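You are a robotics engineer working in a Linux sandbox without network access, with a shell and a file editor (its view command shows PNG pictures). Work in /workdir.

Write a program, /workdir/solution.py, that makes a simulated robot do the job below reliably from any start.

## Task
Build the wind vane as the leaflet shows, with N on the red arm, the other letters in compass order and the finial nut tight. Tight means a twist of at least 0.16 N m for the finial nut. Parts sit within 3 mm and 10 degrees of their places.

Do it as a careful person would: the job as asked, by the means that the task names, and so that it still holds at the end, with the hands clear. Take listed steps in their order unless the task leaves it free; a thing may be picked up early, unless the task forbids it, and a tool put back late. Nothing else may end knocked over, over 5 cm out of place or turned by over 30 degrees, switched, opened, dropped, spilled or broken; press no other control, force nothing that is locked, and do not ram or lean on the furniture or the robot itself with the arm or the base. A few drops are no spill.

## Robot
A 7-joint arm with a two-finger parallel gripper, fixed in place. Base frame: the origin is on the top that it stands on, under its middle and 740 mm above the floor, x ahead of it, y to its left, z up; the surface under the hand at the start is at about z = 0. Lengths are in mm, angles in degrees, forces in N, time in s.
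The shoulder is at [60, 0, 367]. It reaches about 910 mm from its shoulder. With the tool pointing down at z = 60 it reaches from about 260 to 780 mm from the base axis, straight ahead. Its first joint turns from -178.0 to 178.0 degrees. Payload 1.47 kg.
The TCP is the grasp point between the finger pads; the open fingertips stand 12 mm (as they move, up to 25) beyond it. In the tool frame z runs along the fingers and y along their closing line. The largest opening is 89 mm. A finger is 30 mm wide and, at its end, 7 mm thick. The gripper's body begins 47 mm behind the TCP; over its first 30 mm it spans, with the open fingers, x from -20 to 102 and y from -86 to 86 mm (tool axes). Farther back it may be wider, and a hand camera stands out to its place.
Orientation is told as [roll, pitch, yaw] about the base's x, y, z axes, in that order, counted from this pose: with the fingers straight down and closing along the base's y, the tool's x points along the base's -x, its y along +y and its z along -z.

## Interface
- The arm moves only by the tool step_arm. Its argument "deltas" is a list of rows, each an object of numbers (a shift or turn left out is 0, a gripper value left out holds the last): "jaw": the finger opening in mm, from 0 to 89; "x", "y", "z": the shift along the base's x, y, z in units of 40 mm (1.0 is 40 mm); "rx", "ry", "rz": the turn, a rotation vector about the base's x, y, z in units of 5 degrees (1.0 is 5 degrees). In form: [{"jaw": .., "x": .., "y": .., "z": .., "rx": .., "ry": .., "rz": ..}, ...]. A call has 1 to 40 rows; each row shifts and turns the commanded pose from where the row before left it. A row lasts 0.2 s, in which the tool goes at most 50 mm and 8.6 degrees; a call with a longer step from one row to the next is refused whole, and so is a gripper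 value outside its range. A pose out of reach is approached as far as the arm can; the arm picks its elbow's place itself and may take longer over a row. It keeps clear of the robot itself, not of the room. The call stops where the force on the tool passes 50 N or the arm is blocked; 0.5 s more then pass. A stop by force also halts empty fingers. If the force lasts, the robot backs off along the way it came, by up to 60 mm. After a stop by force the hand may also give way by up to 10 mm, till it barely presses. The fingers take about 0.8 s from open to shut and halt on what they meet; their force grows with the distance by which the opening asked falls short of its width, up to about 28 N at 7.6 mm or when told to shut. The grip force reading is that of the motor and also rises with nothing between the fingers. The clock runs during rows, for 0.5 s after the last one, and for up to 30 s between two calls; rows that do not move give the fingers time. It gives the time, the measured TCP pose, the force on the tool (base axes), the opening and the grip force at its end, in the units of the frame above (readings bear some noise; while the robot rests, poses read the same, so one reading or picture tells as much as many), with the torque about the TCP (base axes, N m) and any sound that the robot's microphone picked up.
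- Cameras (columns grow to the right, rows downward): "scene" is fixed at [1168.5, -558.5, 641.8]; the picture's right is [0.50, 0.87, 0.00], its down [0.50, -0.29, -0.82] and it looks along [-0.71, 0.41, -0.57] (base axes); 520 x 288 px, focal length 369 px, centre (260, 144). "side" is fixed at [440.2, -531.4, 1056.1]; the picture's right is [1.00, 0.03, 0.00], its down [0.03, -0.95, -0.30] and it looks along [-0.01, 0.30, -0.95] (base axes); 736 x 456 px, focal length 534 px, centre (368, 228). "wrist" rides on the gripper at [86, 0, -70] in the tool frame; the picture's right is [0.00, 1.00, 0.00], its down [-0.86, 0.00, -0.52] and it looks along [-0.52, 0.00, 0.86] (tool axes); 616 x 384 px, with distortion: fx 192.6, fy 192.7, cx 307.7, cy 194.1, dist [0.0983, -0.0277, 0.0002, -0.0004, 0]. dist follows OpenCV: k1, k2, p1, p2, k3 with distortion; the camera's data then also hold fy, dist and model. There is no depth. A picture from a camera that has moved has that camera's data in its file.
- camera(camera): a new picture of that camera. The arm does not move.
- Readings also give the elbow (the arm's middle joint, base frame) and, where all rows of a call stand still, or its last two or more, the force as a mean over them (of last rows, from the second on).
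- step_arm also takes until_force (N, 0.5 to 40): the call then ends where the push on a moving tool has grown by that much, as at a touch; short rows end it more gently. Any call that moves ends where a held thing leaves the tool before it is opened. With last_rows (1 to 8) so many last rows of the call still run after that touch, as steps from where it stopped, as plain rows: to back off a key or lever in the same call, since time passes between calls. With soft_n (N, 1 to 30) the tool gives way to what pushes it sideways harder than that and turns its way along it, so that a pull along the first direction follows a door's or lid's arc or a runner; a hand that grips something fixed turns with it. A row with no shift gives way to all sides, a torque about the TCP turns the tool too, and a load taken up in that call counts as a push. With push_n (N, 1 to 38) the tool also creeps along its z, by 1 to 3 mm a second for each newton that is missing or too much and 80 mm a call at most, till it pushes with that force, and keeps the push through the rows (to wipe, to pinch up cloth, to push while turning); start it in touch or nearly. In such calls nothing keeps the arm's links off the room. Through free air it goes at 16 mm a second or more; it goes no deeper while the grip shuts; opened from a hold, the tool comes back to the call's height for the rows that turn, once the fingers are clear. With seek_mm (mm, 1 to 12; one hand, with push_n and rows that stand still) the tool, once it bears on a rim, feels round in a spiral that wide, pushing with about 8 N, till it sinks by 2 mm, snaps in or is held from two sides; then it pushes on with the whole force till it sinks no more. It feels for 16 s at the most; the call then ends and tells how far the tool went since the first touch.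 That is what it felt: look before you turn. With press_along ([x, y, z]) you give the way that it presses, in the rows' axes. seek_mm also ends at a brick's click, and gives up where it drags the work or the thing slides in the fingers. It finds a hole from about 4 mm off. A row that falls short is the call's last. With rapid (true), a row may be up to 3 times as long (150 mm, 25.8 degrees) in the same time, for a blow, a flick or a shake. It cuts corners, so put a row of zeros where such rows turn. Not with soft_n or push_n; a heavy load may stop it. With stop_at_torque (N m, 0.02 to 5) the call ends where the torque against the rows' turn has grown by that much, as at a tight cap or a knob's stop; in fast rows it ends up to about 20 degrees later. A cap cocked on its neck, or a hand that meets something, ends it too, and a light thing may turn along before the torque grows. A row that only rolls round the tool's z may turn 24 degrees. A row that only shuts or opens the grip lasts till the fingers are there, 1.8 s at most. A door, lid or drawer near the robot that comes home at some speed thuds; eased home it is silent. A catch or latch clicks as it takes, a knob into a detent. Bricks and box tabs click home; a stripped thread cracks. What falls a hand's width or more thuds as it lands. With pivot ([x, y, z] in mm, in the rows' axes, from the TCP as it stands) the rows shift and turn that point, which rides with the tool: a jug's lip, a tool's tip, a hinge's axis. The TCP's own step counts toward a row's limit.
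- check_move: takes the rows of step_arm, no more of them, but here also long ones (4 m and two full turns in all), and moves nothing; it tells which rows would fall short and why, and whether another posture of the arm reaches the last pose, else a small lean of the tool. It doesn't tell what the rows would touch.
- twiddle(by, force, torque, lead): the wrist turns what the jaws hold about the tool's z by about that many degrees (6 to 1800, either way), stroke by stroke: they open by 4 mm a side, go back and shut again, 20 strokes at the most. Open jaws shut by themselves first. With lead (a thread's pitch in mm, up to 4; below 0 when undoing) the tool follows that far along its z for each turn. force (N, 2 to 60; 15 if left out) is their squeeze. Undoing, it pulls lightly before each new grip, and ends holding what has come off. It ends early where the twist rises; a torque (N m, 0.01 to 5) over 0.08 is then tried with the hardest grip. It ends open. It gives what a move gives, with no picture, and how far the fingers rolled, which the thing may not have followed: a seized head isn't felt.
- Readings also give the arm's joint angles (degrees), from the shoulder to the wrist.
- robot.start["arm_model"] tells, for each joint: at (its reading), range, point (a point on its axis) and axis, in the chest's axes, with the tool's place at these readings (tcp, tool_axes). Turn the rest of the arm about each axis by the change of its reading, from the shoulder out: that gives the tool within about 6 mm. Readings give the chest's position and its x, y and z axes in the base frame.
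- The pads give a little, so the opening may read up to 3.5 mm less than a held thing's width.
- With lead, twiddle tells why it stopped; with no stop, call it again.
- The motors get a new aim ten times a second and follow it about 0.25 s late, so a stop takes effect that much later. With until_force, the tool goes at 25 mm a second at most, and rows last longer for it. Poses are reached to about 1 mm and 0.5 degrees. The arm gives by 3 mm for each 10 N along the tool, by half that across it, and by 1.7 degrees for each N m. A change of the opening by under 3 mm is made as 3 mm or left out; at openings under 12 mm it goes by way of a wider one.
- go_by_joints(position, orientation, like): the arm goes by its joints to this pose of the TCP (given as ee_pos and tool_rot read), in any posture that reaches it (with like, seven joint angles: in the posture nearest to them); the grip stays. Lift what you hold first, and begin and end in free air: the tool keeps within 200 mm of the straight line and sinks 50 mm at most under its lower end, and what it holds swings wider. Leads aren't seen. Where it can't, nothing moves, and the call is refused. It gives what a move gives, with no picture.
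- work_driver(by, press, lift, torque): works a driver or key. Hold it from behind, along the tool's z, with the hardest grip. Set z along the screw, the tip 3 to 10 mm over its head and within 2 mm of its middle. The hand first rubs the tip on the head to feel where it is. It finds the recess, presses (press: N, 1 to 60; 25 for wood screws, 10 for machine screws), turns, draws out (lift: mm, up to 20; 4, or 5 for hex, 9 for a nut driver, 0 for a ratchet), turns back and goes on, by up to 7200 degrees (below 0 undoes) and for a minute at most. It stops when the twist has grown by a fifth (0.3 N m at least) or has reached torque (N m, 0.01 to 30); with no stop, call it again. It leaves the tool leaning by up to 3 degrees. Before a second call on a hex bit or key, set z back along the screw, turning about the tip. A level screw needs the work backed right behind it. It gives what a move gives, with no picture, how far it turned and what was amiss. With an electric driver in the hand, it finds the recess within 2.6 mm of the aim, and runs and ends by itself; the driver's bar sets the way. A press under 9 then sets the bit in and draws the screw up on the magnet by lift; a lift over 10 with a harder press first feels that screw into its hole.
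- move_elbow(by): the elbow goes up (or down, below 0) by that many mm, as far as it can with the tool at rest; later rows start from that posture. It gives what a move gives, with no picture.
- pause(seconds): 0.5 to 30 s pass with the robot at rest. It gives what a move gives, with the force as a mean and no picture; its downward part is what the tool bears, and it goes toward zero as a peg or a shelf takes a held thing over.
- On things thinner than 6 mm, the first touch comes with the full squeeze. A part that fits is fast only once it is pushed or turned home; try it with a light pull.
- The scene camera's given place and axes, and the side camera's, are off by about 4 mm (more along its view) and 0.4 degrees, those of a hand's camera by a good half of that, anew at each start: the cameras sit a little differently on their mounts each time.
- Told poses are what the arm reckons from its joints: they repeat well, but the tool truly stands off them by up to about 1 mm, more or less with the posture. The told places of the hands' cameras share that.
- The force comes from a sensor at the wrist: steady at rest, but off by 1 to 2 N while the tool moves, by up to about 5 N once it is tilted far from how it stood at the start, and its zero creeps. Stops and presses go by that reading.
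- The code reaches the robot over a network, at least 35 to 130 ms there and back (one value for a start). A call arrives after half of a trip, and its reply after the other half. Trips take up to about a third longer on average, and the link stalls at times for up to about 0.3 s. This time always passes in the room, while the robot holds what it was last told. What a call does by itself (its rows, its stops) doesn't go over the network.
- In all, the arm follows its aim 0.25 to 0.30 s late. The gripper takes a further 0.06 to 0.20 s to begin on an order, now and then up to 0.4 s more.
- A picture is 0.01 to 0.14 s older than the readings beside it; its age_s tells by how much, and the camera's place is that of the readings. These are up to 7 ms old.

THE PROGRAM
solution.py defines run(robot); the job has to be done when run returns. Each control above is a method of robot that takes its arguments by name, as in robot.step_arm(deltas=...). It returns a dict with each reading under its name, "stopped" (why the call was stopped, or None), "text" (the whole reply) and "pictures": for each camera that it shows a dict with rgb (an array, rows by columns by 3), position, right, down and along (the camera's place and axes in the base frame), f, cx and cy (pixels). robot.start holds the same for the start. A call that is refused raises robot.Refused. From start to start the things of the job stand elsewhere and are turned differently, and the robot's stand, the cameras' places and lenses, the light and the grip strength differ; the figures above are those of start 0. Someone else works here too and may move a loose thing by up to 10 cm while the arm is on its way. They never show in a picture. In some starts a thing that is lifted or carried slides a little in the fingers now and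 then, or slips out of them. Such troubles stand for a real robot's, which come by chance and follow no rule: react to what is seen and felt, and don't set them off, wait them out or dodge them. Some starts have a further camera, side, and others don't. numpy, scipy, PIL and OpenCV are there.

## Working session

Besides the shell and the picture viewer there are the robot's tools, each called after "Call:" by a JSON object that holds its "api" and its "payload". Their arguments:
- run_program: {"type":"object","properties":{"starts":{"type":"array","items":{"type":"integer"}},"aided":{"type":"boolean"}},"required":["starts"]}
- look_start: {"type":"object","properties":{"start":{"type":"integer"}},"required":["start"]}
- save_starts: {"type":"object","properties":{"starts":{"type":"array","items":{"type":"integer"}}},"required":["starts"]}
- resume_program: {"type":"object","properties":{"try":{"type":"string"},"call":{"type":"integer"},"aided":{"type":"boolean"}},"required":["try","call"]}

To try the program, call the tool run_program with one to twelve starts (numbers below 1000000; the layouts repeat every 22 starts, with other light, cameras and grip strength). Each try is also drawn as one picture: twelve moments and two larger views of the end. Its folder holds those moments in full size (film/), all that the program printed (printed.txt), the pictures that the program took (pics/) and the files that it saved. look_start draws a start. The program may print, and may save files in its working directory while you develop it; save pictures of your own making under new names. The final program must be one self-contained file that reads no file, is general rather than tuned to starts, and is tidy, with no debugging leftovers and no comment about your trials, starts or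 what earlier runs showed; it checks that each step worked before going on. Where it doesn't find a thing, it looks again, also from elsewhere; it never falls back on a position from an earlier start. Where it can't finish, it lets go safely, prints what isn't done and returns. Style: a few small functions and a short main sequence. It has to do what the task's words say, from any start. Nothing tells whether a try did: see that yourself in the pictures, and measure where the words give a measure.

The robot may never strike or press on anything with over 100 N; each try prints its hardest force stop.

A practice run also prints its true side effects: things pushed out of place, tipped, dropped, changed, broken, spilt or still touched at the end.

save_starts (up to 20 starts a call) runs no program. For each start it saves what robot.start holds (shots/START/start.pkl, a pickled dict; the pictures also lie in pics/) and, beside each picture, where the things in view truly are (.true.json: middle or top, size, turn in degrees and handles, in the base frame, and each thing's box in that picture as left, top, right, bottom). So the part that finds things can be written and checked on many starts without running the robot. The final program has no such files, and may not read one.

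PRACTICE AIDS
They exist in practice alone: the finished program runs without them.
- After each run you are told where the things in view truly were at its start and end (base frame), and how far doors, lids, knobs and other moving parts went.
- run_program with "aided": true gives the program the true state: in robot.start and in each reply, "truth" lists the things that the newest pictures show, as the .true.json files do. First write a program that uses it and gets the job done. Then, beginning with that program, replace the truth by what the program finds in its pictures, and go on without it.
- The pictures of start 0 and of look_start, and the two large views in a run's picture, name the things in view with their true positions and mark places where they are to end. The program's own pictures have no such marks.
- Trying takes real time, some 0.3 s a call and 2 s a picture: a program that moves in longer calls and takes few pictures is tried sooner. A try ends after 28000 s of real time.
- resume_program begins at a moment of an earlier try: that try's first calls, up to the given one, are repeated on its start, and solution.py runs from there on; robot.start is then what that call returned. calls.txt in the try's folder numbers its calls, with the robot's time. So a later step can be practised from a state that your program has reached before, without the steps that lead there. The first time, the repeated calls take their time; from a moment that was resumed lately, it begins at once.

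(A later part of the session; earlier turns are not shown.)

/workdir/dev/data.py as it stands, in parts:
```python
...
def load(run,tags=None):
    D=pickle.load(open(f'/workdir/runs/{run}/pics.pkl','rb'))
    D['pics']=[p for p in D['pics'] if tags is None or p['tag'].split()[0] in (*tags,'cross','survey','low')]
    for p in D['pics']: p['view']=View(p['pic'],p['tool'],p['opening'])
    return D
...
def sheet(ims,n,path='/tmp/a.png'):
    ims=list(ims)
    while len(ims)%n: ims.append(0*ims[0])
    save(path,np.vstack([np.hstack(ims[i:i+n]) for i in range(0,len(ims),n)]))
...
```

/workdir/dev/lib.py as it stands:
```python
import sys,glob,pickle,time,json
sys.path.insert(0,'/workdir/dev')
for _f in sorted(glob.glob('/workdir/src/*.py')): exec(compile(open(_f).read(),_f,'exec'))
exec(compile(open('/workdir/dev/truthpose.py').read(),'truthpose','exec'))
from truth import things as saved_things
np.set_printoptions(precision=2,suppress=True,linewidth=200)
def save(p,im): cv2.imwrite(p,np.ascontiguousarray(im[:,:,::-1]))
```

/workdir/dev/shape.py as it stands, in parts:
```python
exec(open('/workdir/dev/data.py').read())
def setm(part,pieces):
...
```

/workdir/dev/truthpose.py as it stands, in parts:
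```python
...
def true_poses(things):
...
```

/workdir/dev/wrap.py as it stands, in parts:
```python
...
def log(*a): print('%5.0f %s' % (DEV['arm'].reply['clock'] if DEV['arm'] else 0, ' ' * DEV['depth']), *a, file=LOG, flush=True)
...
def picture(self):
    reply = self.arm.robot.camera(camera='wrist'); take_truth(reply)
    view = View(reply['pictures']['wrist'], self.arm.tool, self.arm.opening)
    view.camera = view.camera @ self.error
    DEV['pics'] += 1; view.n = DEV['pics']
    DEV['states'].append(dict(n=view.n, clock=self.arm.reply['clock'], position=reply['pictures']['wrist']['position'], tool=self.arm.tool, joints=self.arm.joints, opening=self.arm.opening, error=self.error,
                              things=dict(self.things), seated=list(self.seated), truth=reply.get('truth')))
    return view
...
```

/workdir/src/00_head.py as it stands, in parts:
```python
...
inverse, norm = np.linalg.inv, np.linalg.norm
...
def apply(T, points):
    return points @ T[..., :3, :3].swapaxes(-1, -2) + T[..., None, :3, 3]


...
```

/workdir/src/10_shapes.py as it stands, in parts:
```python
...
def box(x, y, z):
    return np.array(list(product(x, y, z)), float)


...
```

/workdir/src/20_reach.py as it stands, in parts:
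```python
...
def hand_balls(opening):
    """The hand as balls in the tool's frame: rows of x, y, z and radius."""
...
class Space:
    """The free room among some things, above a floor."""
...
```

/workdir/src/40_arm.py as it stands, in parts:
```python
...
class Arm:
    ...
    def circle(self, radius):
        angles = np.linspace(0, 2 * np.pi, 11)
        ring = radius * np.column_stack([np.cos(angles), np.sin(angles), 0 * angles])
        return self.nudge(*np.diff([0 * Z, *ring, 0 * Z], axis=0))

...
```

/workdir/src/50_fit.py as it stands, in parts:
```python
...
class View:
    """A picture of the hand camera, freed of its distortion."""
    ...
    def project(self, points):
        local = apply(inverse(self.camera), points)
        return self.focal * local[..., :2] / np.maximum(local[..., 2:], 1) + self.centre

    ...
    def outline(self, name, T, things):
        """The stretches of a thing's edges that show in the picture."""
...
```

Call:
{"api": "run_program", "payload": {"starts": [18], "aided": true}}

```text
start 18: the program ran to its end; ended at 1198 s after 756 calls; force stops 0; side effects: none; picture: runs/025_start18/film.png
truly, at the start (base frame, mm): north letter middle [362.0, 22.0, 27.0], turned 89.0 degrees; east letter middle [207.0, 128.0, 27.0], turned 124.0 degrees; south letter middle [440.0, -70.0, 27.0], turned -104.0 degrees; west letter middle [564.0, 18.0, 27.0], turned -120.0 degrees; ball bearing middle [267.0, -152.0, 5.0], turned 5.0 degrees; cup hub middle [241.0, 63.0, 11.0], turned 21.0 degrees; wind scoop middle [684.0, 211.0, 9.0], turned -44.0 degrees; wind scoop middle [745.0, 296.0, 9.0], turned 27.0 degrees; wind scoop middle [570.0, 280.0, 9.0], turned 141.0 degrees; hub cover middle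 [721.0, 449.0, 15.0], turned 108.0 degrees; fish vane middle [556.0, 82.0, 32.0], turned 45.0 degrees; finial nut middle [451.0, 533.0, 14.0], turned -152.0 degrees; vane rest middle [555.0, 81.0, 12.0], turned 45.0 degrees; compass cross middle [435.0, 202.0, 73.0], turned 45.0 degrees; cup board middle [573.0, 373.0, 10.0], turned 55.0 degrees
truly, at the end (base frame, mm): north letter middle [357.0, 276.0, 41.0], turned 45.0 degrees; east letter middle [504.0, 276.0, 41.0], turned 45.0 degrees; south letter middle [505.0, 127.0, 41.0], turned 46.0 degrees; west letter middle [357.0, 127.0, 41.0], turned -136.0 degrees; ball bearing middle [431.0, 202.0, 55.0], turned 166.0 degrees; cup hub middle [431.0, 201.0, 71.0], turned 96.0 degrees; wind scoop middle [408.0, 253.0, 18.0], turned 40.0 degrees; wind scoop middle [389.0, 215.0, 19.0], turned 4.0 degrees; wind scoop middle [412.0, 156.0, 84.0], turned -114.0 degrees; hub cover middle [721.0, 449.0, 15.0], turned 108.0 degrees; fish vane middle [556.0, 82.0, 32.0], turned 45.0 degrees; finial nut middle [451.0, 533.0, 14.0], turned -152.0 degrees; compass cross middle [431.0, 202.0, 73.0], turned 45.0 degrees; cup board middle [573.0, 373.0, 10.0], turned 55.0 degrees; vane rest middle [555.0, 81.0, 12.0], turned 45.0 degrees; leaflet middle [212.0, 494.0, 133.0], turned 38.0 degrees
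scoop 2: it does not sit on its seat
scoop 2: it is not where it was
scoop 2: it does not sit on its seat
scoop 2: the hand cannot get at it
scoop 2: the hand cannot get at it
scoop 2: the hand cannot get at it
scoop 2: the hand cannot get at it
scoop 2: the hand cannot get at it
Not done: scoop 2, scoop 3, cover, vane, nut
```

```bash
cd /workdir; cat > dev/see.sh <<'E'
#!/bin/bash
# usage: see.sh run [from-time to-time]  : log without nudges
awk -v a=${2:-0} -v b=${3:-99999} '$1>=a && $1<=b' /workdir/runs/$1/log.txt | grep -v '^ *[0-9]* *\. ' | cut -c1-${W:-210}
E
chmod +x dev/see.sh; dev/see.sh 025_start18 0 420
```

```text
    0  survey
    3   shut 0.0 F [ 0.   0.8 -0.2] lean 0
    9   -> look views[1, 2, 3] 1s
    9   -> search cross 0.47 err[-119.4  409.6   -0. ][  0.  -0. -83.] cross 0.47 err[-119.4  409.6   -0. ][  0.  -0. -83.] cross 0.46 err[-130.3  393.7   -0. ][0. 0. 6.] 1s
   14   -> look views[4, 5] 0s
   14   -> search cross 0.87 err[-1.4 -1.3  0.5][-0. -0.  0.] cross 0.82 err[-1.4 -1.3  0.4][  0.  -0. -90.] cross 0.82 err[-1.5 -1.2  0.5][-0. -0. 90.] 1s
   24   -> look views[6, 7] 0s
   24   -> search leaflet 0.98 err[2.  3.9 0.2][0. 0. 0.] leaflet 0.47 err[-35.2  55.    0. ][ -0.   0. -18.] leaflet 0.45 err[-64.1 128.   -0. ][ 0.  0. 87.] 0s
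   50   -> look views[8, 9, 10, 11, 12, 13, 14] 2s
   66   -> look views[15, 16, 17, 18] 1s
   66   -> search board 0.89 err[ 0.8  0.6 -0.2][ -0.   0. 180.] board 0.89 err[ 0.8  0.6 -0.2][-0. -0. -0.] board 0.89 err[ 0.8  0.6 -0.2][-0. -0. -0.] 2s
   66   -> search rest 0.85 err[ 1.1  0.5 -0.3][0. 0. 0.] rest 0.85 err[ 1.   0.5 -0.2][  -0.    0. -180.] rest 0.79 err[ -9.9 -10.5  -0.3][0. 0. 0.] 1s
   66   -> search N 0.95 err[ 0.4  0.5 -0. ][-0. -0. -0.] N 0.95 err[ 0.4  0.5 -0. ][-0. -0. -0.] N 0.88 err[ 0.4  0.5 -0. ][ -0.   0. 180.] 3s
   66   -> search vane 0.87 err[1.9 1.4 0.3][ 0. -0. -0.] vane 0.87 err[1.8 1.5 0.4][ 0. -0. -0.] vane 0.80 err[ 2.1  1.5 -0. ][-0. -1. -0.] 5s
   66   -> search nut 0.98 err[0.4 0.9 0.3]0.0 nut 0.98 err[0.4 0.9 0.3]0.0 nut 0.98 err[0.4 0.9 0.3]0.0 3s
   66   -> search scoop 0.84 err[ 1.1  1.2 -0.6][-1. -1.  0.] scoop 0.84 err[ 1.1  1.2 -0.7][-1. -1.  0.] scoop 0.80 err[ 0.9 -0.2 -0.9][-4. -0. -0.] 7s
   66   -> search E 0.96 err[ 0.8  0.2 -0.1][ 0. -0.  0.] S 0.93 err[ 0.  -0.1 -0.1][ 0. -0.  0.] S 0.93 err[ 0.  -0.1 -0.1][ 0. -0.  0.] 10s
   66   -> search hub 0.85 err[ 0.9  0.1 -0.3][0. 1.] hub 0.81 err[ 0.9  0.2 -0.3][ 0. -5.] hub 0.80 err[ 0.9  0.2 -0.3][ 0. 16.] 9s
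   66   -> search cover 0.96 err[1.9 1.6 0.3]0.0 cover 0.96 err[1.9 1.6 0.3]0.0 cover 0.94 err[1.9 1.6 0.3]0.0 3s
   66   -> search bearing 1.09 err[ 0.3 -0.1 -0.1]0.0 bearing 1.09 err[ 0.3 -0.1 -0.1]0.0 bearing 1.09 err[ 0.2 -0.1 -0.1]0.0 2s
   66   discovered board err[ 0.8  0.6 -0.2][ -0.   0. 180.] | rest err[ 1.1  0.5 -0.3][0. 0. 0.] | nut err[0.4 0.9 0.3]0.0 | N err[ 0.4  0.5 -0. ][-0. -0. -0.] | vane err[1.9 1.4 0.3][ 0. -0. -0.] | scoop 1 er
   66  advance N
   66   inspect N
  107    -> look views[19, 20, 21] 1s
  107    -> search N 1.01 err[-0.1  0.7 -0.1][-0. -0. -0.] N 0.89 err[-0.   0.6 -0.1][ -0.   0. 180.] 0s
  107    lose N
  107   direct_plan N
  107   -> direct_plan Plan(Hold(w5 c0 skew0) lean 0 at [361.2 276.3  14.2] up [ 0. -0.  1.]) 1s
  107   pick N Hold(w5 c0 skew0)
  116    fit N [22] share 0.62 moved [-0.1 -0.9 -0.1] [ 0.1  0.  -0.4] err[-0.2 -0.2 -0.2][ 0. -0. -1.]
  120    shut 4.8 F [-0.4  0.3  0.2] lean 0
  122   slide_on N Plan(Hold(w5 c0 skew0) lean 0 at [361.2 276.3  14.2] up [ 0. -0.  1.])
  122    carry N Plan(Hold(w5 c0 skew0) lean 0 at [361.2 276.3  14.2] up [ 0. -0.  1.]) 21.5
  127    fit N [23] share 0.58 moved [-0.3 -1.   0.7] [ 0.7  0.5 -0.1] err[-0.8 -0.5 -0. ][ 1.  0. -0.]
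  127    fit N [23] share 0.50 moved [-1.7 -2.3  1.4] [ 0.4  0.9 -0. ] err[-2.2 -1.7 -3.3][ 1.  1. -0.]
  127    fit N [23] share 0.49 moved [ 0.  -0.9  0.6] [0.2 0.3 0. ] err[-0.4 -0.4 -0.1][ 9. -8. -0.]
  127    fit N [23] share 0.51 moved [1.5 0.8 2.7] [ 6.1 -4.7 -0.6] err[1.  1.3 2. ][-2.  4. -0.]
  127    fit N [23] share 0.47 moved [ 1.8  1.5 -2. ] [ 2.1 -1.2 -1.5] err[  1.3   2.1 -10.7][ 2. -1. -2.]
  127    fit N [23] share 0.45 moved [1.6 0.9 2.9] [-2.1  3.  -0.6] err[1.2 1.5 2.2][ 16. -15.  -1.]
  127    fit N [23] share 0.36 moved [ 0.3 -0.1 -1.1] [-0.2  1.6 -1.2] err[-0.2  0.5 -1.7][-18.  19.  -1.]
  127    fit cross [23] share 0.59 moved [-0.5 -0.9 -0. ] [0.1 0.  0.1] err[-0.2 -0.9  0.3][ 0. -0.  0.]
  128    lower
  143    -> lower True 0s
  143    release N Hold(w5 c0 skew0)
  146    confirm N
  155     -> look views[24, 25] 1s
  155     fit cross [24, 25] share 0.65 moved [0.  0.9 0.1] [-0.2 -0.  -0. ] err[-0.2  0.   0.4][-0. -0.  0.]
  155     fit N [24, 25] share 0.56 moved [ 0.3 -0.3  0.5] [-0.1  0.2  0.6] err[-0.1 -0.1  0.4][-0.  0.  1.]
  155  advance E
  155   inspect E
  167    -> look views[26, 27, 28] 1s
  167    -> search E 0.95 err[0.5 0.5 0.6][ 0.  0. -0.] E 0.95 err[0.5 0.5 0.6][ 0.  0. -0.] E 0.85 err[0.4 0.5 0.5][  0.   0. 180.] 1s
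  167    lose E
  167   direct_plan E
  167   -> direct_plan Plan(Hold(w5 c1 skew0) lean 10 at [509.2 276.1  14.4] up [ 0. -0.  1.]) 1s
  167   pick E Hold(w5 c1 skew0)
  176    fit E [29] share 0.68 moved [ 0.1 -0.3  0.1] [0.1 0.1 0.2] err[0.6 0.2 0.7][0. 0. 0.]
  180    shut 5.2 F [-0.6  0.4  0.3] lean 10
  182   slide_on E Plan(Hold(w5 c1 skew0) lean 10 at [509.2 276.1  14.4] up [ 0. -0.  1.])
  182    carry E Plan(Hold(w5 c1 skew0) lean 10 at [509.2 276.1  14.4] up [ 0. -0.  1.]) 21.5
  187    fit E [30] share 0.56 moved [ 0.3 -0.7  0.1] [0.3 0.5 0.2] err[-0.5 -0.1 -0.4][-0.  0.  0.]
  187    fit E [30] share 0.56 moved [-1.4 -2.3 -0.3] [ 1.1 -0.6  0.3] err[-2.1 -1.6 -4.8][ 1. -1.  0.]
  187    fit E [30] share 0.46 moved [-2.  -2.7 -2.1] [-3.6  4.5 -0.5] err[-2.7 -2.  -2.8][ 5. -4. -0.]
  187    fit E [30] share 0.42 moved [1.8 0.7 2.7] [ 1.4 -0.5  0.4] err[1.  1.3 2.5][-7.  8.  1.]
  187    fit E [30] share 0.41 moved [-0.5 -1.2  1.2] [-3.2  3.8  0.1] err[-1.2 -0.6 -7.4][-4.  4.  0.]
  187    fit E [30] share 0.32 moved [-0.2 -0.4 -0.7] [ 3.8 -1.9 -0.4] err[-0.8  0.4 -1.7][ 21. -20.  -0.]
  187    fit E [30] share 0.31 moved [ 0.8  0.3 -0. ] [-2.7  4.  -1.3] err[ 0.1  1.  -0. ][-21.  22.  -1.]
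  187    fit cross [30] share 0.71 moved [-0.4 -0.5  0.1] [ 0.  0. -0.] err[-0.6 -0.5  0.5][-0. -0. -0.]
  188    lower
  220    -> lower False 0s
  221    fit E [31] share 0.57 moved [ 0.  -0.9 -0.7] [0.4 0.3 0.3] err[-0.1 -0.7 -1.3][-1.  1. -0.]
  221    fit E [31] share 0.57 moved [-1.8 -2.6 -1.4] [ 1.3 -1.   0.4] err[-1.9 -2.4 -6. ][ 0. -0. -0.]
  221    fit E [31] share 0.47 moved [-1.2 -1.9  0.1] [-4.1  5.2 -0.3] err[-1.2 -1.7 -0.8][ 3. -3. -1.]
  221    fit E [31] share 0.46 moved [-1. -2.  0.] [-1.6  2.4  0.5] err[-1.1 -1.8 -0.4][-11.  11.   0.]
  221    fit E [31] share 0.42 moved [-0.5 -1.2  1.3] [-3.1  3.8  0. ] err[-0.6 -1.  -7.4][-4.  4. -0.]
  221    fit E [31] share 0.32 moved [ 0.5 -0.  -0.8] [ 4.7 -3.4 -0.8] err[ 0.5  0.3 -1.9][ 21. -21.  -1.]
  221    fit E [31] share 0.32 moved [-0.2 -0.8 -1.3] [-0.5  2.1  1. ] err[-0.3 -0.6 -1.4][-19.  20.   1.]
  221    fit cross [31] share 0.70 moved [-0.  -0.1 -0.4] [0.1 0.  0. ] err[-0.6 -0.6  0.2][-0. -0.  0.]
  222    lower
  235    -> lower True 0s
  235    release E Hold(w5 c1 skew0)
  238    confirm E
  248     -> look views[32, 33] 1s
  248     fit cross [32, 33] share 0.59 moved [0.7 0.5 0.6] [ 0.3  0.  -0. ] err[ 0.1 -0.   0.8][ 0. -0. -0.]
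  248     fit E [32, 33] share 0.64 moved [-0.6  0.2 -0.4] [-0.3 -0.1 -1.2] err[-0.2  0.5  0.7][-0. -0. -1.]
  248  advance W
  248   inspect W
  262    -> look views[34, 35, 36] 1s
  262    -> search W 0.91 err[0.4 1.1 0.4][-0. -0. -1.] S 0.65 err[124.6  89.   -0.3][  0.   0. -17.] S 0.63 err[124.4  89.   -0.2][ -0.  -0. 163.] 0s
  262    lose W
  262   direct_plan W
  262   -> direct_plan Plan(Hold(w5 c0 skew0) lean 0 at [360.9 128.   14.4] up [-0. -0.  1.]) 1s
  262   pick W Hold(w5 c0 skew0)
  266    fit W [37] share 0.67 moved [ 0.   0.1 -0. ] [ 0.1 -0.2 -0.1] err[0.4 1.2 0.4][ 0. -0. -1.]
  270    shut 4.8 F [-0.6  0.2  0.5] lean 0
  272   slide_on W Plan(Hold(w5 c0 skew0) lean 0 at [360.9 128.   14.4] up [-0. -0.  1.])
  272    carry W Plan(Hold(w5 c0 skew0) lean 0 at [360.9 128.   14.4] up [-0. -0.  1.]) 21.5
  276    fit W [38] share 0.58 moved [0.4 1.  0.2] [-0.6  0.1  1. ] err[-0.7  0.8  1. ][-0.  0.  1.]
  276    fit W [38] share 0.55 moved [0.9 1.5 1.6] [ 1.3 -1.7  0.9] err[-0.2  1.3 -1.6][ 2. -2.  1.]
  276    fit W [38] share 0.53 moved [ 1.8  2.3 -0.6] [ 4.3 -4.6  0.7] err[0.7 2.1 0.2][-4.  4.  1.]
  276    fit W [38] share 0.46 moved [-0.6 -0.3 -2.3] [-2.3  1.9  0.1] err[-1.7 -0.5 -1.5][ 7. -7.  0.]
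  276    fit W [38] share 0.39 moved [-2.8 -2.4  0.3] [-2.5  2.   0.7] err[-3.9 -2.6 -6.9][-2.  2.  1.]
  276    fit W [38] share 0.44 moved [ 0.6  1.  -1.8] [ 2.6 -3.   0.5] err[-0.5  0.8 -1. ][-15.  14.   1.]
  276    fit W [38] share 0.43 moved [-1.1 -0.8  0.6] [ 1.6 -1.6  1. ] err[-2.2 -1.   1.4][ 20. -19.   1.]
  276    fit cross [38] share 0.66 moved [ 0.1  0.4 -0.1] [-0.1 -0.   0. ] err[0.3 0.4 0.7][ 0. -0.  0.]
  277    lower
  291    -> lower True 0s
  291    release W Hold(w5 c0 skew0)
  294    confirm W
  303     -> look views[39, 40] 1s
  303     fit cross [39, 40] share 0.67 moved [-0.  -0.6  0. ] [-0.3  0.1 -0.1] err[ 0.2 -0.2  0.7][-0.  0. -0.]
  303     fit W [39, 40] share 0.69 moved [0.1 0.1 0.3] [-0.1 -0.2 -0.9] err[-0.   0.7  1.1][-0. -0.  0.]
  303  advance S
  303   inspect S
  316    -> look views[41, 42, 43] 1s
  316    -> search S 0.92 err[-0.2  0.5  0.1][-0.  0. -1.] S 0.84 err[-0.2  0.5  0.2][  0.  -0. 179.] S 0.84 err[-0.2  0.5  0.2][  0.  -0. 179.] 0s
  316    lose S
  316   direct_plan S
  316   -> direct_plan Plan(Hold(w5 c0 skew0) lean 0 at [509.4 127.4  14.8] up [-0. -0.  1.]) 1s
  316   pick S Hold(w5 c0 skew0)
  325    fit S [44] share 0.64 moved [ 0.3 -0.2  0.1] [-0.2  0.5  0.9] err[0.1 0.3 0.3][-0.  1.  0.]
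  330    shut 4.8 F [-0.9  0.8  0.8] lean 1
  331   slide_on S Plan(Hold(w5 c0 skew0) lean 0 at [509.4 127.4  14.8] up [-0. -0.  1.])
  331    carry S Plan(Hold(w5 c0 skew0) lean 0 at [509.4 127.4  14.8] up [-0. -0.  1.]) 21.5
  337    fit S [45] share 0.52 moved [ 0.4  0.9 -0.4] [-0.5 -0.6 -0.9] err[-0.5  1.   0.2][-1. -1. -1.]
  337    fit S [45] share 0.54 moved [0.7 1.2 3. ] [-0.8 -0.3 -0.9] err[-0.1  1.3 -0.3][-1. -0. -1.]
  337    fit S [45] share 0.36 moved [ 1.5  1.9 -3.1] [ 0.8 -1.8 -0.6] err[ 0.5  1.9 -2.4][-8.  7. -1.]
  337    fit S [45] share 0.49 moved [-0.1  0.4  0.2] [-8.3  7.3 -0.9] err[-0.9  0.6  0.9][ 0. -1. -1.]
  337    fit S [45] share 0.34 moved [-1.  -0.5  0.2] [ 1.3 -2.4 -0.5] err[-1.9 -0.4 -7.2][ 1. -2. -1.]
  337    fit S [45] share 0.35 moved [ 1.5  1.9 -3.8] [ 1.4 -2.1 -0.4] err[ 0.5  1.8 -3.1][-16.  16.  -1.]
  337    fit S [45] share 0.37 moved [-0.5  0.2 -1. ] [ 2.6 -3.7 -0.9] err[-1.3  0.4 -0.3][ 20. -22.  -1.]
  337    fit cross [45] share 0.63 moved [-1.   0.5 -0.9] [ 0.  -0.   0.1] err[-0.8  0.4 -0.1][-0. -0.  0.]
  338    lower
  352    -> lower True 0s
  352    release S Hold(w5 c0 skew0)
  356    confirm S
  363     -> look views[46, 47] 1s
  363     fit cross [46, 47] share 0.60 moved [ 0.6 -0.3  0.8] [-0.1 -0.1 -0. ] err[-0.2  0.1  0.6][-0. -0. -0.]
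  363     fit S [46, 47] share 0.63 moved [-0.2  0.   0.1] [-0.3  0.4  0.7] err[-0.1  0.7  0.6][-0.  0. -0.]
  363  advance bearing
  363   inspect bearing
  378    -> look views[48, 49, 50] 1s
  378    -> search bearing 0.84 err[0.5 0.5 0.1]0.0 0s
  378    lose bearing
  378   direct_plan bearing
  378   -> direct_plan Plan(Hold(w26 c12 skew0) lean 0 at [434.8 202.  143.6] up [-0. -0.  1.]) 1s
  378   pick bearing Hold(w26 c12 skew0)
  384    fit bearing [51] share 0.79 moved [ 0.1 -0.4 -0.3] [-0.2  0.2  0.5] err[ 0.6  0.1 -0.1]0.0
  389    shut 26.0 F [-0.9  0.5  0.9] lean 1
  390   fit_bearing bearing Plan(Hold(w26 c12 skew0) lean 0 at [434.8 202.  143.6] up [-0. -0.  1.])
  390    carry bearing Plan(Hold(w26 c12 skew0) lean 0 at [434.8 202.  143.6] up [-0. -0.  1.]) 13
  396    fit bearing [52] share 0.62 moved [-0.7  0.9 -1.1] [0.9 0.8 0. ] err[-1.1  0.8 -1.9]1.0
  396    fit cross [52] share 0.59 moved [ 0.5 -0.  -0.6] [ 0.1 -0.1  0. ] err[0.3 0.  0.1][ 0. -0.  0.]
  398    press 3.5 0.5
  409    press 3.5 0.0
  412    press 3.5 0.0
  416    press 14 0
```

View /workdir/runs/025_start18/film.png

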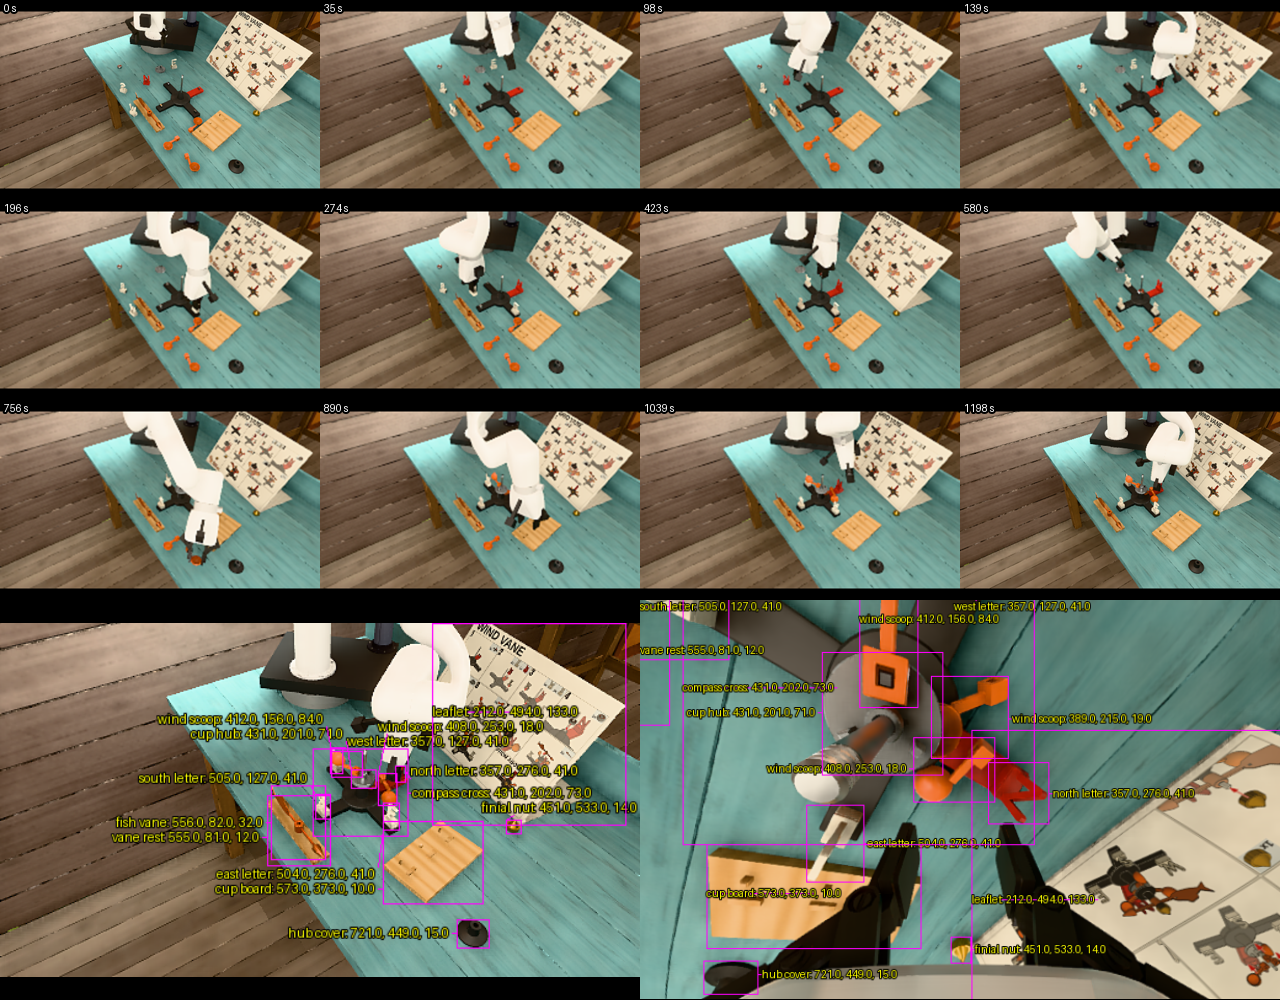

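```bash
cd /workdir && W=150 dev/see.sh 025_start18 420 1060 | grep -v -E "look views|lose|direct_plan [a-zA-Z]+( [0-9])?$|slide_on|carry|release|-> search.*-> " | awk '{k=$2" "$3" "$4" "$5} !(k==p && $2=="fit"){print} {p=k}'; awk '$1>=188 && $1<=222' runs/025_start18/log.txt | grep '^ *[0-9]* *\. '
```

```text
  432    press_bearing
  439     press 41
  500     press 41
  550    confirm bearing
  559     fit cross [53, 54] share 0.62 moved [-0.9 -0.   0.8] [-0.1 -0.  -0.1] err[-0.6  1.   0.9][-0. -0. -0.]
  559     fit bearing [53, 54] share 0.69 moved [ 0.2  0.2 -0.5] [ 1.3  0.5 -0.5] err[-0.3  1.2  0.4]1.0
  559  advance hub
  559   inspect hub
  571    -> search hub 0.79 err[ 0.5 -0.2  0.3][0. 0.] hub 0.78 err[ 0.5 -0.1  0.3][ 0. -0.] hub 0.74 err[ 0.6 -0.2  0.3][ 0. 15.] 1s
  571   -> direct_plan Plan(Hold(w54 c24 skew0) lean 30 at [434.5 202.   60.9] up [ 0. -0.  1.]) 1s
  571   pick hub Hold(w54 c24 skew0)
  580    fit hub [58] share 0.51 moved [ 0.4  0.3 -0.1] [ 0.   0.5 -0.1] err[0.9 0.1 0.1][ 1. -0.]
  584    shut 54.0 F [-0.7  1.1  0.9] lean 30
  590    fit hub [59] share 0.54 moved [ 0.4  0.4 -0.9] [0.3 0.4 0.1] err[ 0.6  0.7 -1. ][ 0. -0.]
  590    fit cross [59] share 0.65 moved [0.2 0.1 0.1] [-0.   0.   0.5] err[-0.4  1.1  1. ][-0. -0.  0.]
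  592    lower
  643    -> lower True 0s
  647    confirm hub
  656     fit cross [60, 61] share 0.62 moved [-4.1 -0.2  0. ] [-0.   0.1 -0.3] err[-0.4 -0.1  1. ][-0. -0.  0.]
  656     fit hub [60, 61] share 0.56 moved [ 0.2 -0.3 -0.5] [0.1 0.2 8.2] err[-0.2  0.6  0.5][ 0. -1.]
  656  advance scoop 1
  656   inspect scoop 1
  675    -> search scoop 0.86 err[ 0.5  1.2 -0.5][-1. -2.  0.] scoop 0.82 err[ 0.5  1.3 -0.4][-3. -1. -0.] scoop 0.52 err[6.4 9.3 6.3][143. -68. -22.]
  675   -> direct_plan Plan(Hold(w36 c34 skew0) lean 60 at [414.3 194.4  68.6] up [ 0. -0.  1.]) 4s
  675   pick scoop 1 Hold(w36 c34 skew0)
  683    fit scoop 1 [65] share 0.70 moved [ 0.1 -0.1 -0.7] [ 0.2  1.6 -0.2] err[ 0.6  1.  -1.2][-1. -0. -0.]
  688    shut 34.8 F [-0.5  0.4  1.3] lean 29
  696    fit scoop 1 [66] share 0.60 moved [ 0.3 -1.4  0.4] [-0.6 -0.2  0.2] err[ 0.5 -1.1  0.6][ 0.  0. -0.]
  696    fit cross [66] share 0.60 moved [ 0.9 -0.4 -0.8] [0.1 0.1 0.1] err[ 0.5 -0.4  0.2][-0. -0.  0.]
  696    fit hub [66] share 0.49 moved [ 0.1 -0.1  0.5] [-0.1 -0.3  2. ] err[0.8 0.1 0.2][1. 2.]
  698    lower
  711    -> lower True 0s
  715    confirm scoop 1
  721     fit cross [67, 68] share 0.65 moved [-0.6  0.5  0.3] [-0.   0.  -0.1] err[-0.1  0.1  0.6][-0. -0.  0.]
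  721     fit hub [67, 68] share 0.57 moved [-0.7  0.2 -0.5] [-0.1 -0.  -1.9] err[0.6 0.8 0.1][ 1. -0.]
  721     fit scoop 1 [67, 68] share 0.65 moved [-0.1 -0.5 -2.4] [ 1.5 -4.4  1.1] err[ 0.7 -0.5  0.2][ 2. -4.  1.]
  721  advance scoop 2
  721   inspect scoop 2
  741    -> search scoop 0.81 err[ 0.6  0.1 -1. ][-1.  2. -0.] scoop 0.80 err[ 0.6  0.1 -0.9][-1.  2. -0.] scoop 0.80 err[ 0.5  0.1 -0.8][ 0.  3. -0.]
  741   -> direct_plan Plan(Hold(w36 c40 skew0) lean 72 at [432.5 219.7  68.2] up [0. 0. 1.]) 0s
  741   pick scoop 2 Hold(w36 c40 skew0)
  750    fit scoop 2 [72] share 0.64 moved [-0.8 -0.2  0.3] [ 0.  -0.6  0.6] err[-0.2 -0.1 -0.7][-1.  1.  0.]
  754    shut 34.4 F [-1.1  0.6  1.4] lean 43
  762    fit scoop 2 [73] share 0.58 moved [-2.3  0.2 -0.1] [0.1 0.5 0.8] err[-3.  -0.5 -0.9][0. 1. 2.]
  762    fit cross [73] share 0.46 moved [-0.5 -0.9 -0.9] [-0.1  0.   0.1] err[-0.6 -0.9 -0.3][-0. -0.  0.]
  762    fit hub [73] share 0.00 moved [0. 0. 0.] [0. 0. 0.] err[ 0.1 -0.1 -0.8][ 0. -0.]
  763    lower
  794    -> lower True 0s
  798    confirm scoop 2
  808     fit cross [74, 75] share 0.56 moved [0.6 0.8 0.4] [ 0.1 -0.1  0. ] err[ 0.  -0.1  0. ][-0. -0.  0.]
  808     fit hub [74, 75] share 0.55 moved [ 0.2 -0.1  0.6] [-0.   0.1 -1.3] err[-0.   0.6  0.2][  0. -15.]
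  808     fit scoop 2 [74, 75] share 0.18 moved [ 1.1 -0.1 -2.2] [ 0.3 -1.5 -0.7] err[  2.3  -0.8 -24.6][ 1. -1. -1.]
  808    !! confirm it does not sit on its seat
  808  !! advance it does not sit on its seat
  808  advance scoop 2
  808   inspect scoop 2
  808    find_again scoop 2
  822     -> search scoop 0.62 err[ 0.4  0.  -0.5][ 0.  1. -1.] scoop 0.58 err[ 0.5 -0.5  1.3][-2. -1. -1.] scoop 0.52 err[-8.  -0.6 15.6][  4. -33.  
  822     discovered scoop 2 err[ 0.4  0.  -0.5][ 0.  1. -1.] |
  838    -> search scoop 0.67 err[ 0.1  0.2 -0.5][ 2.  2. -1.] scoop 0.66 err[ 0.   0.2 -0.5][ 2.  1. -1.] scoop 0.51 err[ 0.2  0.4 -0.4][ 9. -2. -1.]
  838   -> direct_plan None 1s
  838   staging_plan scoop 2 True
  838   -> staging_plan None 1s
  838   staging_plan scoop 2 False
  838   -> staging_plan None 1s
  838   inspect scoop 3
  857   !! inspect it is not where it was
  857  !! advance it is not where it was
  857  advance scoop 2
  857   inspect scoop 2
  873    -> search scoop 0.85 err[ 0.1  0.3 -0.5][ 2.  1. -1.] scoop 0.85 err[ 0.   0.2 -0.6][ 2.  2. -1.] scoop 0.52 err[-6.  -7.7  4.8][-127.   80. 
  873    find_again scoop 3
  888     discovered
  918     -> search scoop 0.77 err[ 0.2  0.8 -0.8][3. 0. 1.] scoop 0.77 err[ 0.2  0.7 -0.9][ 3. -0.  1.] scoop 0.77 err[ 0.3  0.7 -0.8][ 2. -0.  1.] 2
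  918     discovered scoop 3 err[ 0.2  0.8 -0.8][3. 0. 1.] |
  918   -> direct_plan Plan(Hold(w36 c40 skew0) lean 72 at [433.3 219.4  68.2] up [0. 0. 1.]) 0s
  918   pick scoop 2 Hold(w36 c40 skew0)
  928    fit scoop 2 [98] share 0.63 moved [-0.1  0.4  0.4] [-0.7 -0.2  0.6] err[-0.1  0.7 -0.2][ 1.  1. -0.]
  932    shut 34.4 F [-1.5  1.3  3.6] lean 42
  940    fit scoop 2 [99] share 0.65 moved [-4.   0.   0.3] [-0.5  1.1  2.1] err[-2.7 -0.6 -0.6][-0.  1.  3.]
  940    fit cross [99] share 0.46 moved [-0.9 -0.8 -0.6] [-0.   0.1  0. ] err[-0.9 -0.8 -0.6][-0. -0.  0.]
  940    fit hub [99] share 0.00 moved [0. 0. 0.] [0. 0. 0.] err[-1.  -0.2 -0.4][  1. -15.]
  941    lower
  980    -> lower False 0s
  981    fit scoop 2 [100] share 0.60 moved [-5.5 -0.6  0.8] [ 0.3 -0.7 -0.5] err[-2.7 -0.4 -3.5][ 1. -1.  5.]
  981    fit cross [100] share 0.47 moved [-0.   0.1  0.1] [-0.1  0.   0. ] err[-0.9 -0.7 -0.5][-0. -0.  0.]
  981    fit hub [100] share 0.00 moved [0. 0. 0.] [0. 0. 0.] err[-1.  -1.1 -0.3][  1. -42.]
  982    lower
  996    -> lower True 0s
 1000    confirm scoop 2
 1012     fit cross [101, 102] share 0.56 moved [1.  0.9 1.2] [ 0.  -0.  -0.2] err[0.1 0.1 0.7][-0. -0.  0.]
 1012     fit hub [101, 102] share 0.54 moved [ 0.3 -0.  -0.4] [ 0.   0.1 -1.6] err[0.3 0.8 0.5][  1. -45.]
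 1012     fit scoop 2 [101, 102] share 0.14 moved [ 0.7  1.1 -1.2] [-2.1  1.6 -0.1] err[  1.6   2.5 -25.4][-2.  2.  6.]
 1012    !! confirm it does not sit on its seat
 1012  !! advance it does not sit on its seat
 1012  advance scoop 2
 1012   inspect scoop 2
 1012    find_again scoop 2
 1028     -> search scoop 0.83 err[0.5 0.3 1. ][136. 115.  -1.] scoop 0.83 err[0.5 0.3 1. ][136. 115.  -1.] scoop 0.57 err[-0.1  4.   3.6][ 98. 108. -
 1028     discovered scoop 2 err[0.5 0.3 1. ][136. 115.  -1.] |
 1042    -> search scoop 0.71 err[-1.7  0.1 -0.1][136. 112.   5.] scoop 0.65 err[-2.4 -2.  -3.2][-132. -100.  -20.] scoop 0.64 err[-3.2  0.5 -1.8][137
 1042   -> direct_plan None 1s
 1042   staging_plan scoop 2 True
 1042   -> staging_plan None 1s
 1042   staging_plan scoop 2 False
 1042   -> staging_plan None 1s
 1042   inspect scoop 3
  189     . 0.0 [508.8 276.5  79.5] F [-0.6  0.2 -0.1] 5.2
  191     . [ 0.1  0.4 -2.4] [510.  276.8  77.1] F [-0.4  0.2 -0.1] 5.2
  192     . [-0.7  0.2 -1. ] [508.8 277.6  76.1] F [-0.4  0.3 -0.4] 5.2
  194     . [ 0.1 -0.4 -1. ] [509.  276.6  74.7] F [-0.5  0.7 -0.5] 5.2
  195     . [ 0.   0.1 -1. ] [508.9 276.8  73.7] F [ 0.   0.6 -0.2] 5.2
  196     . [ 0.1  0.1 -1. ] [509.1 276.5  72.7] F [-0.5  0.4  0. ] 5.2
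  198     . [ 0.  0. -1.] [509.  276.7  71.6] F [-0.6  0.4  0.1] 5.2
  199     . [ 0.  0. -6.] [510.3 277.4  70.7] F [-1.3 -1.1  7.5] 5.2
  203     . circle 0.9 [510.6 277.5  70.7] F [-1.8  0.1  7.4] 5.2
  206     . circle 1.4 [511.  278.5  70.6] F [-0.8  0.2  6.7] 5.2
  209     . circle 1.9 [511.  278.   70.6] F [-0.9  0.1  6.6] 5.2
  213     . circle 2.4 [511.5 277.5  70.4] F [ 0.3 -0.5  6.2] 5.2
  216     . circle 2.9 [511.6 277.6  70.4] F [ 0.2 -0.9  6. ] 5.2
  220     . circle 3.4 [511.9 278.1  70.6] F [1.  0.2 5.2] 5.2
```

```bash
cd /workdir && f() { awk -v a=$1 -v b=$2 '$1>=a && $1<=b' runs/025_start18/log.txt | grep '^ *[0-9]* *\. ' | sed 's/  */ /g'; echo; }; f 129 143; f 223 235;  f 593 643; f 764 794
```

```text
 129 . 0.0 [360.8 276.6 74.5] F [-0.7 0.5 -0.4] 4.8
 130 . [-0.1 -0. -2.4] [360.9 276.5 72.3] F [-0.6 0.4 -0.1] 4.8
 132 . [-0.2 0. -1. ] [360.7 276.6 71.2] F [-0.3 0.4 -0.1] 4.8
 133 . [-0. -0. -1.] [360.7 276.4 69.9] F [-0.6 0.6 0. ] 4.8
 135 . [ 0. 0. -1.] [360.7 276.8 68.8] F [-0.8 0.6 -0.3] 4.8
 136 . [-0. 0. -1.] [360.5 276.8 68. ] F [-1. 0.3 -0.3] 4.8
 138 . [-0. -0. -1.] [360.5 276.8 66.5] F [-0.8 0.2 -0.5] 4.8
 139 . [-0. -0. -5.9] [360.5 276.7 61.5] F [-0.3 0.6 0.1] 4.8
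 140 . [ 0.1 0. -1. ] [360.2 276.9 60.3] F [-0.6 0.5 0.2] 4.8
 142 . [ 0. 0. -1.] [360.6 276.8 59.3] F [-0.8 0.4 -0.1] 4.8
 143 . [-0. -0. -1.] [360.6 276.8 58.8] F [-0.6 0.4 1.5] 4.8

 223 . 0.0 [507.7 275.1 75.8] F [-0.6 0.5 -0.2] 5.2
 225 . [-0.4 0.2 -2.6] [507.6 275.5 73.3] F [-0.4 0.5 0.1] 5.2
 226 . [-0.3 -0.1 -1. ] [506.8 275.1 71.9] F [-0.5 0.8 -0.3] 5.2
 228 . [ 0.2 0.2 -1. ] [506.7 275.3 70.7] F [-0.5 0.5 -0.4] 5.2
 229 . [ 0. 0. -1.] [506.8 275.2 69.6] F [-0.4 0.3 -0.1] 5.2
 230 . [ 0. -0. -1.] [506.7 275.4 68.5] F [-0.1 0.3 -0.3] 5.2
 232 . [ 0.1 -0. -6.8] [506.7 275.3 61.8] F [-0.2 0.5 0.2] 5.2
 233 . [ 0.1 0. -1. ] [506.8 275.4 60.8] F [-0.4 0.3 -0.5] 5.2
 235 . [ 0. -0. -1.] [506.8 275.3 59.8] F [-0.4 0.2 -0.1] 5.2

 593 . 0.0 [433.3 202.7 180. ] F [-0.7 1.2 1. ] 54.0
 594 . [-0.4 -0.3 -2.3] [432.4 202.5 177.7] F [-0.8 1.2 0.9] 54.0
 596 . [ 0.2 -0.2 -1. ] [432.2 202.4 176.5] F [-0.9 1.3 0.9] 54.0
 597 . [ 0.4 -0.1 -1. ] [433.2 201.4 175.2] F [-0.9 1.2 0.6] 54.0
 598 . [-0. 0. -1.] [433.4 201.7 174.1] F [-1. 1.1 0.7] 54.0
 600 . [-0. -0. -1.] [433.4 201.5 172.9] F [-0.9 1.3 0.6] 54.0
 601 . [-0. 0. -7.2] [432.9 201.6 166.3] F [-1.1 0.9 1.2] 54.0
 603 . [-0.1 -0. -1. ] [433.1 201.6 165. ] F [-0.9 0.9 1.1] 54.0
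 604 . [-0. -0. -1.] [433. 201.6 164.1] F [-1.2 0.9 0.8] 54.0
 606 . [-0.1 -0. -1. ] [433.1 201.7 163.1] F [-1.1 1.2 0.8] 54.0
 607 . [-0.1 0. -1. ] [433.2 201.8 162. ] F [-1.2 0.8 0.5] 54.0
 608 . [-0.1 -0.1 -1. ] [433.1 201.6 160.7] F [-0.9 1.1 0.4] 54.0
 610 . [-0. -0. -8.] [433.3 201.7 153.3] F [-1. 1.2 0.8] 54.0
 611 . [-0. 0. -8.] [433.5 201.7 145.4] F [-0.9 1.2 0.8] 54.0
 612 . [-0. 0. -8.] [433.4 201.8 137.3] F [-1.2 1.1 0.6] 54.0
 614 . [-0.1 -0. -8. ] [433.3 201.6 129.2] F [-1. 0.9 0.8] 54.0
 615 . [-0. -0. -8.] [433.2 201.5 121.1] F [-0.8 0.9 0.7] 54.0
 617 . [-0. -0. -8.] [433.3 201.7 113.4] F [-1.2 0.7 1.1] 54.0
 618 . [-0.1 -0.1 -8. ] [433.4 201.5 105.3] F [-0.9 1. 0.5] 54.0
 620 . [-0. -0. -8.] [433.2 201.6 97.1] F [-0.4 1.1 0.7] 54.0
 621 . [ 0. -0. -5.4] [433.4 202. 94.7] F [-3.6 -0.5 8.3] 54.0
 624 . circle 0.9 [434.4 201.8 94. ] F [-0.2 1.1 2. ] 54.0
 626 . [ 0.1 -0. -2.3] [435. 201.2 93.4] F [ 2.3 -1. 12.5] 54.0
 629 . circle 0.9 [435.4 200.9 92.9] F [ 4. -2.4 19. ] 54.0
 633 . circle 1.4 [435.3 201.4 92.8] F [ 3.1 -0.8 12. ] 53.6
 636 . circle 1.9 [435. 201.3 92.8] F [ 2.6 -1.8 11.2] 53.6
 639 . circle 2.4 [435. 201.2 92.3] F [ 0.3 -1.2 6.4] 53.6
 643 . circle 2.9 [434.1 201.3 91.8] F [ 1.2 -0.5 9.1] 53.2

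 764 . 0.0 [464.8 266.5 102.2] F [-1.1 0.6 0.9] 34.4
 766 . [-0.5 -0. -2. ] [465. 266.3 100. ] F [-0.7 0.8 0.7] 34.4
 767 . [-0.6 0.1 -1. ] [463.7 266.1 98.7] F [-0.9 0.9 0.8] 34.4
 768 . [ 0.3 0.3 -1. ] [463.7 267.2 97.7] F [-0.8 0.9 0.9] 34.4
 770 . [ 0. 0. -1.] [463.5 267.1 96.8] F [-1.1 1.1 0.8] 34.4
 771 . [ 0. 0.1 -1. ] [463.5 267.2 95.9] F [-0.6 1.2 1.1] 34.4
 773 . [ 0.1 0.1 -1. ] [463.6 267.5 95.1] F [-0.4 2. 2.4] 34.4
 774 . [ 0.1 0.2 -6.4] [464.5 268.1 90.3] F [-1. 3.2 5.9] 33.2
 778 . circle 0.9 [464.8 267.9 90.1] F [0.2 3.2 4.8] 33.2
 781 . circle 1.4 [464.9 267.9 90. ] F [-1.2 2.9 4.3] 33.2
 784 . circle 1.9 [465.3 267.4 89.6] F [0.1 2.2 4.4] 33.2
 788 . circle 2.4 [465.4 267.6 89.3] F [0.1 1.6 3.8] 33.2
 791 . circle 2.9 [464.5 267.4 89.3] F [0. 1.4 2. ] 33.2
 792 . [ 0.2 0.1 -1. ] [464.4 267.7 89.1] F [-0.2 1.4 3.2] 33.2
 794 . [ 0.1 0.1 -1. ] [464.6 267.9 88.8] F [-0.1 1. 5.3] 33.2
```

```bash
cd /workdir && cat > dev/replay.py <<'E'
exec(open('/workdir/dev/data.py').read())
import os
class Run:
    def __init__(s,name):
        s.dir=f'/workdir/runs/{name}'; s.states=pickle.load(open(s.dir+'/states.pkl','rb'))
        s.by={x['n']:x for x in s.states if x['n']}
        s.files=sorted(glob.glob(s.dir+'/pics/*_wrist.json'),key=lambda f:int(os.path.basename(f).split('_')[0]))[1:]
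        s.error=s.states[-1]['error']
    def view(s,n):
        st=s.by[n]; f=s.files[n-1]; p=json.load(open(f))
        assert norm(np.subtract(p['position'],st['position']))<.2,(p['position'],st['position'])
        p['rgb']=np.ascontiguousarray(cv2.imread(f[:-4]+'png')[:,:,::-1])
        v=View(p,st['tool'],st['opening']); v.camera=v.camera@s.error; v.n=n; return v
    def truth(s,n): return true_poses(s.by[n]['truth'] or [])
    def full(s,n,names=None,scale=.7):
        v=s.view(n); im=np.uint8(255*(v.rgb/255)**.75); th=s.by[n]['things']
        for k,T in th.items():
            if names and k in names:
                for p in v.project(apply(T,v.outline(k,T,th)[:,0])): cv2.circle(im,tuple((p*16).astype(int).tolist()),10,(255,0,255),-1,cv2.LINE_AA,4)
        return cv2.resize(im,None,fx=scale,fy=scale,interpolation=cv2.INTER_AREA)
    def at(s,clock): return [x for x in s.states if not x['n'] and x['clock']<=clock+1][-1]
E
cat > /tmp/a.py <<'E'
exec(open('/workdir/dev/replay.py').read())
R=Run('025_start18')
sheet([R.full(n,['hub']) for n in (66,73,59,52)],2)
E
python /tmp/a.py
```

```text
(no output)
```

View /tmp/a.png

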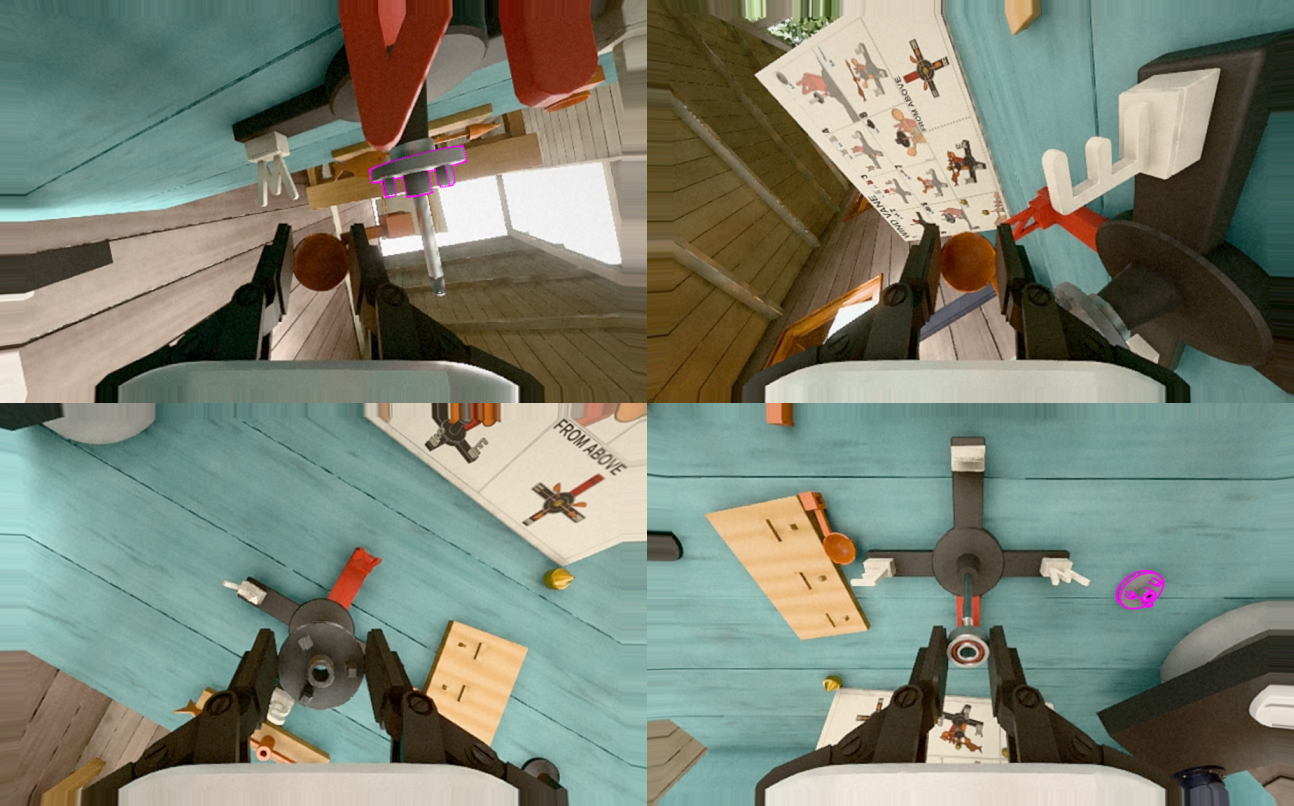

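```bash
cd /workdir && cat > /tmp/a.py <<'E'
exec(open('/workdir/dev/replay.py').read())
R=Run('025_start18')
s=R.by[59]; T=s['tool'].copy(); T[:3,3]=(433.3,201.7,96)
print(T); print('mast tip in tool',apply(inverse(T),np.array([[434.6,202,146.]])))
sp=Space({k:v for k,v in s['things'].items()})
B=hand_balls(54); c=apply(T,B[:,:3]); d=sp.tree.query(c)[0]-B[:,3]; i=np.argsort(d)[:5]; print(B[i],d[i])
# silhouette of the palm edge seen by the wrist camera
v=R.view(59); M=inverse(v.tool)@v.camera
im=v.rgb.copy()
for z,col in ((-47,(255,0,0)),(-55,(0,255,0)),(-65,(0,0,255))):
  for x in (20,25,30):
    for p in v.project(apply(v.tool,box([x],range(-40,41,4),[z]))): cv2.circle(im,tuple(p.astype(int).tolist()),1,col,-1)
save('/tmp/a.png',cv2.resize(im[380:,200:720],None,fx=2,fy=2))
E
python /tmp/a.py; ls shots/0 shots/0/pics
```

```text
[[ -0.84   0.26  -0.48 433.3 ]
 [  0.23   0.97   0.13 201.7 ]
 [  0.49   0.    -0.87  96.  ]
 [  0.     0.     0.     1.  ]]
mast tip in tool [[ 23.67   0.71 -44.05]]
[[  4.   0. -67.  20.]
 [  4. -16. -67.  20.]
 [  4.  16. -67.  20.]
 [ -4.   0. -67.  20.]
 [ -4. -16. -67.  20.]] [ 7.13 10.82 10.85 12.86 15.97]
shots/0:
pics
start.pkl

shots/0/pics:
000_scene.json
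000_scene.png
000_scene.true.json
000_side.json
000_side.png
000_side.true.json
000_wrist.json
000_wrist.png
000_wrist.true.json
```

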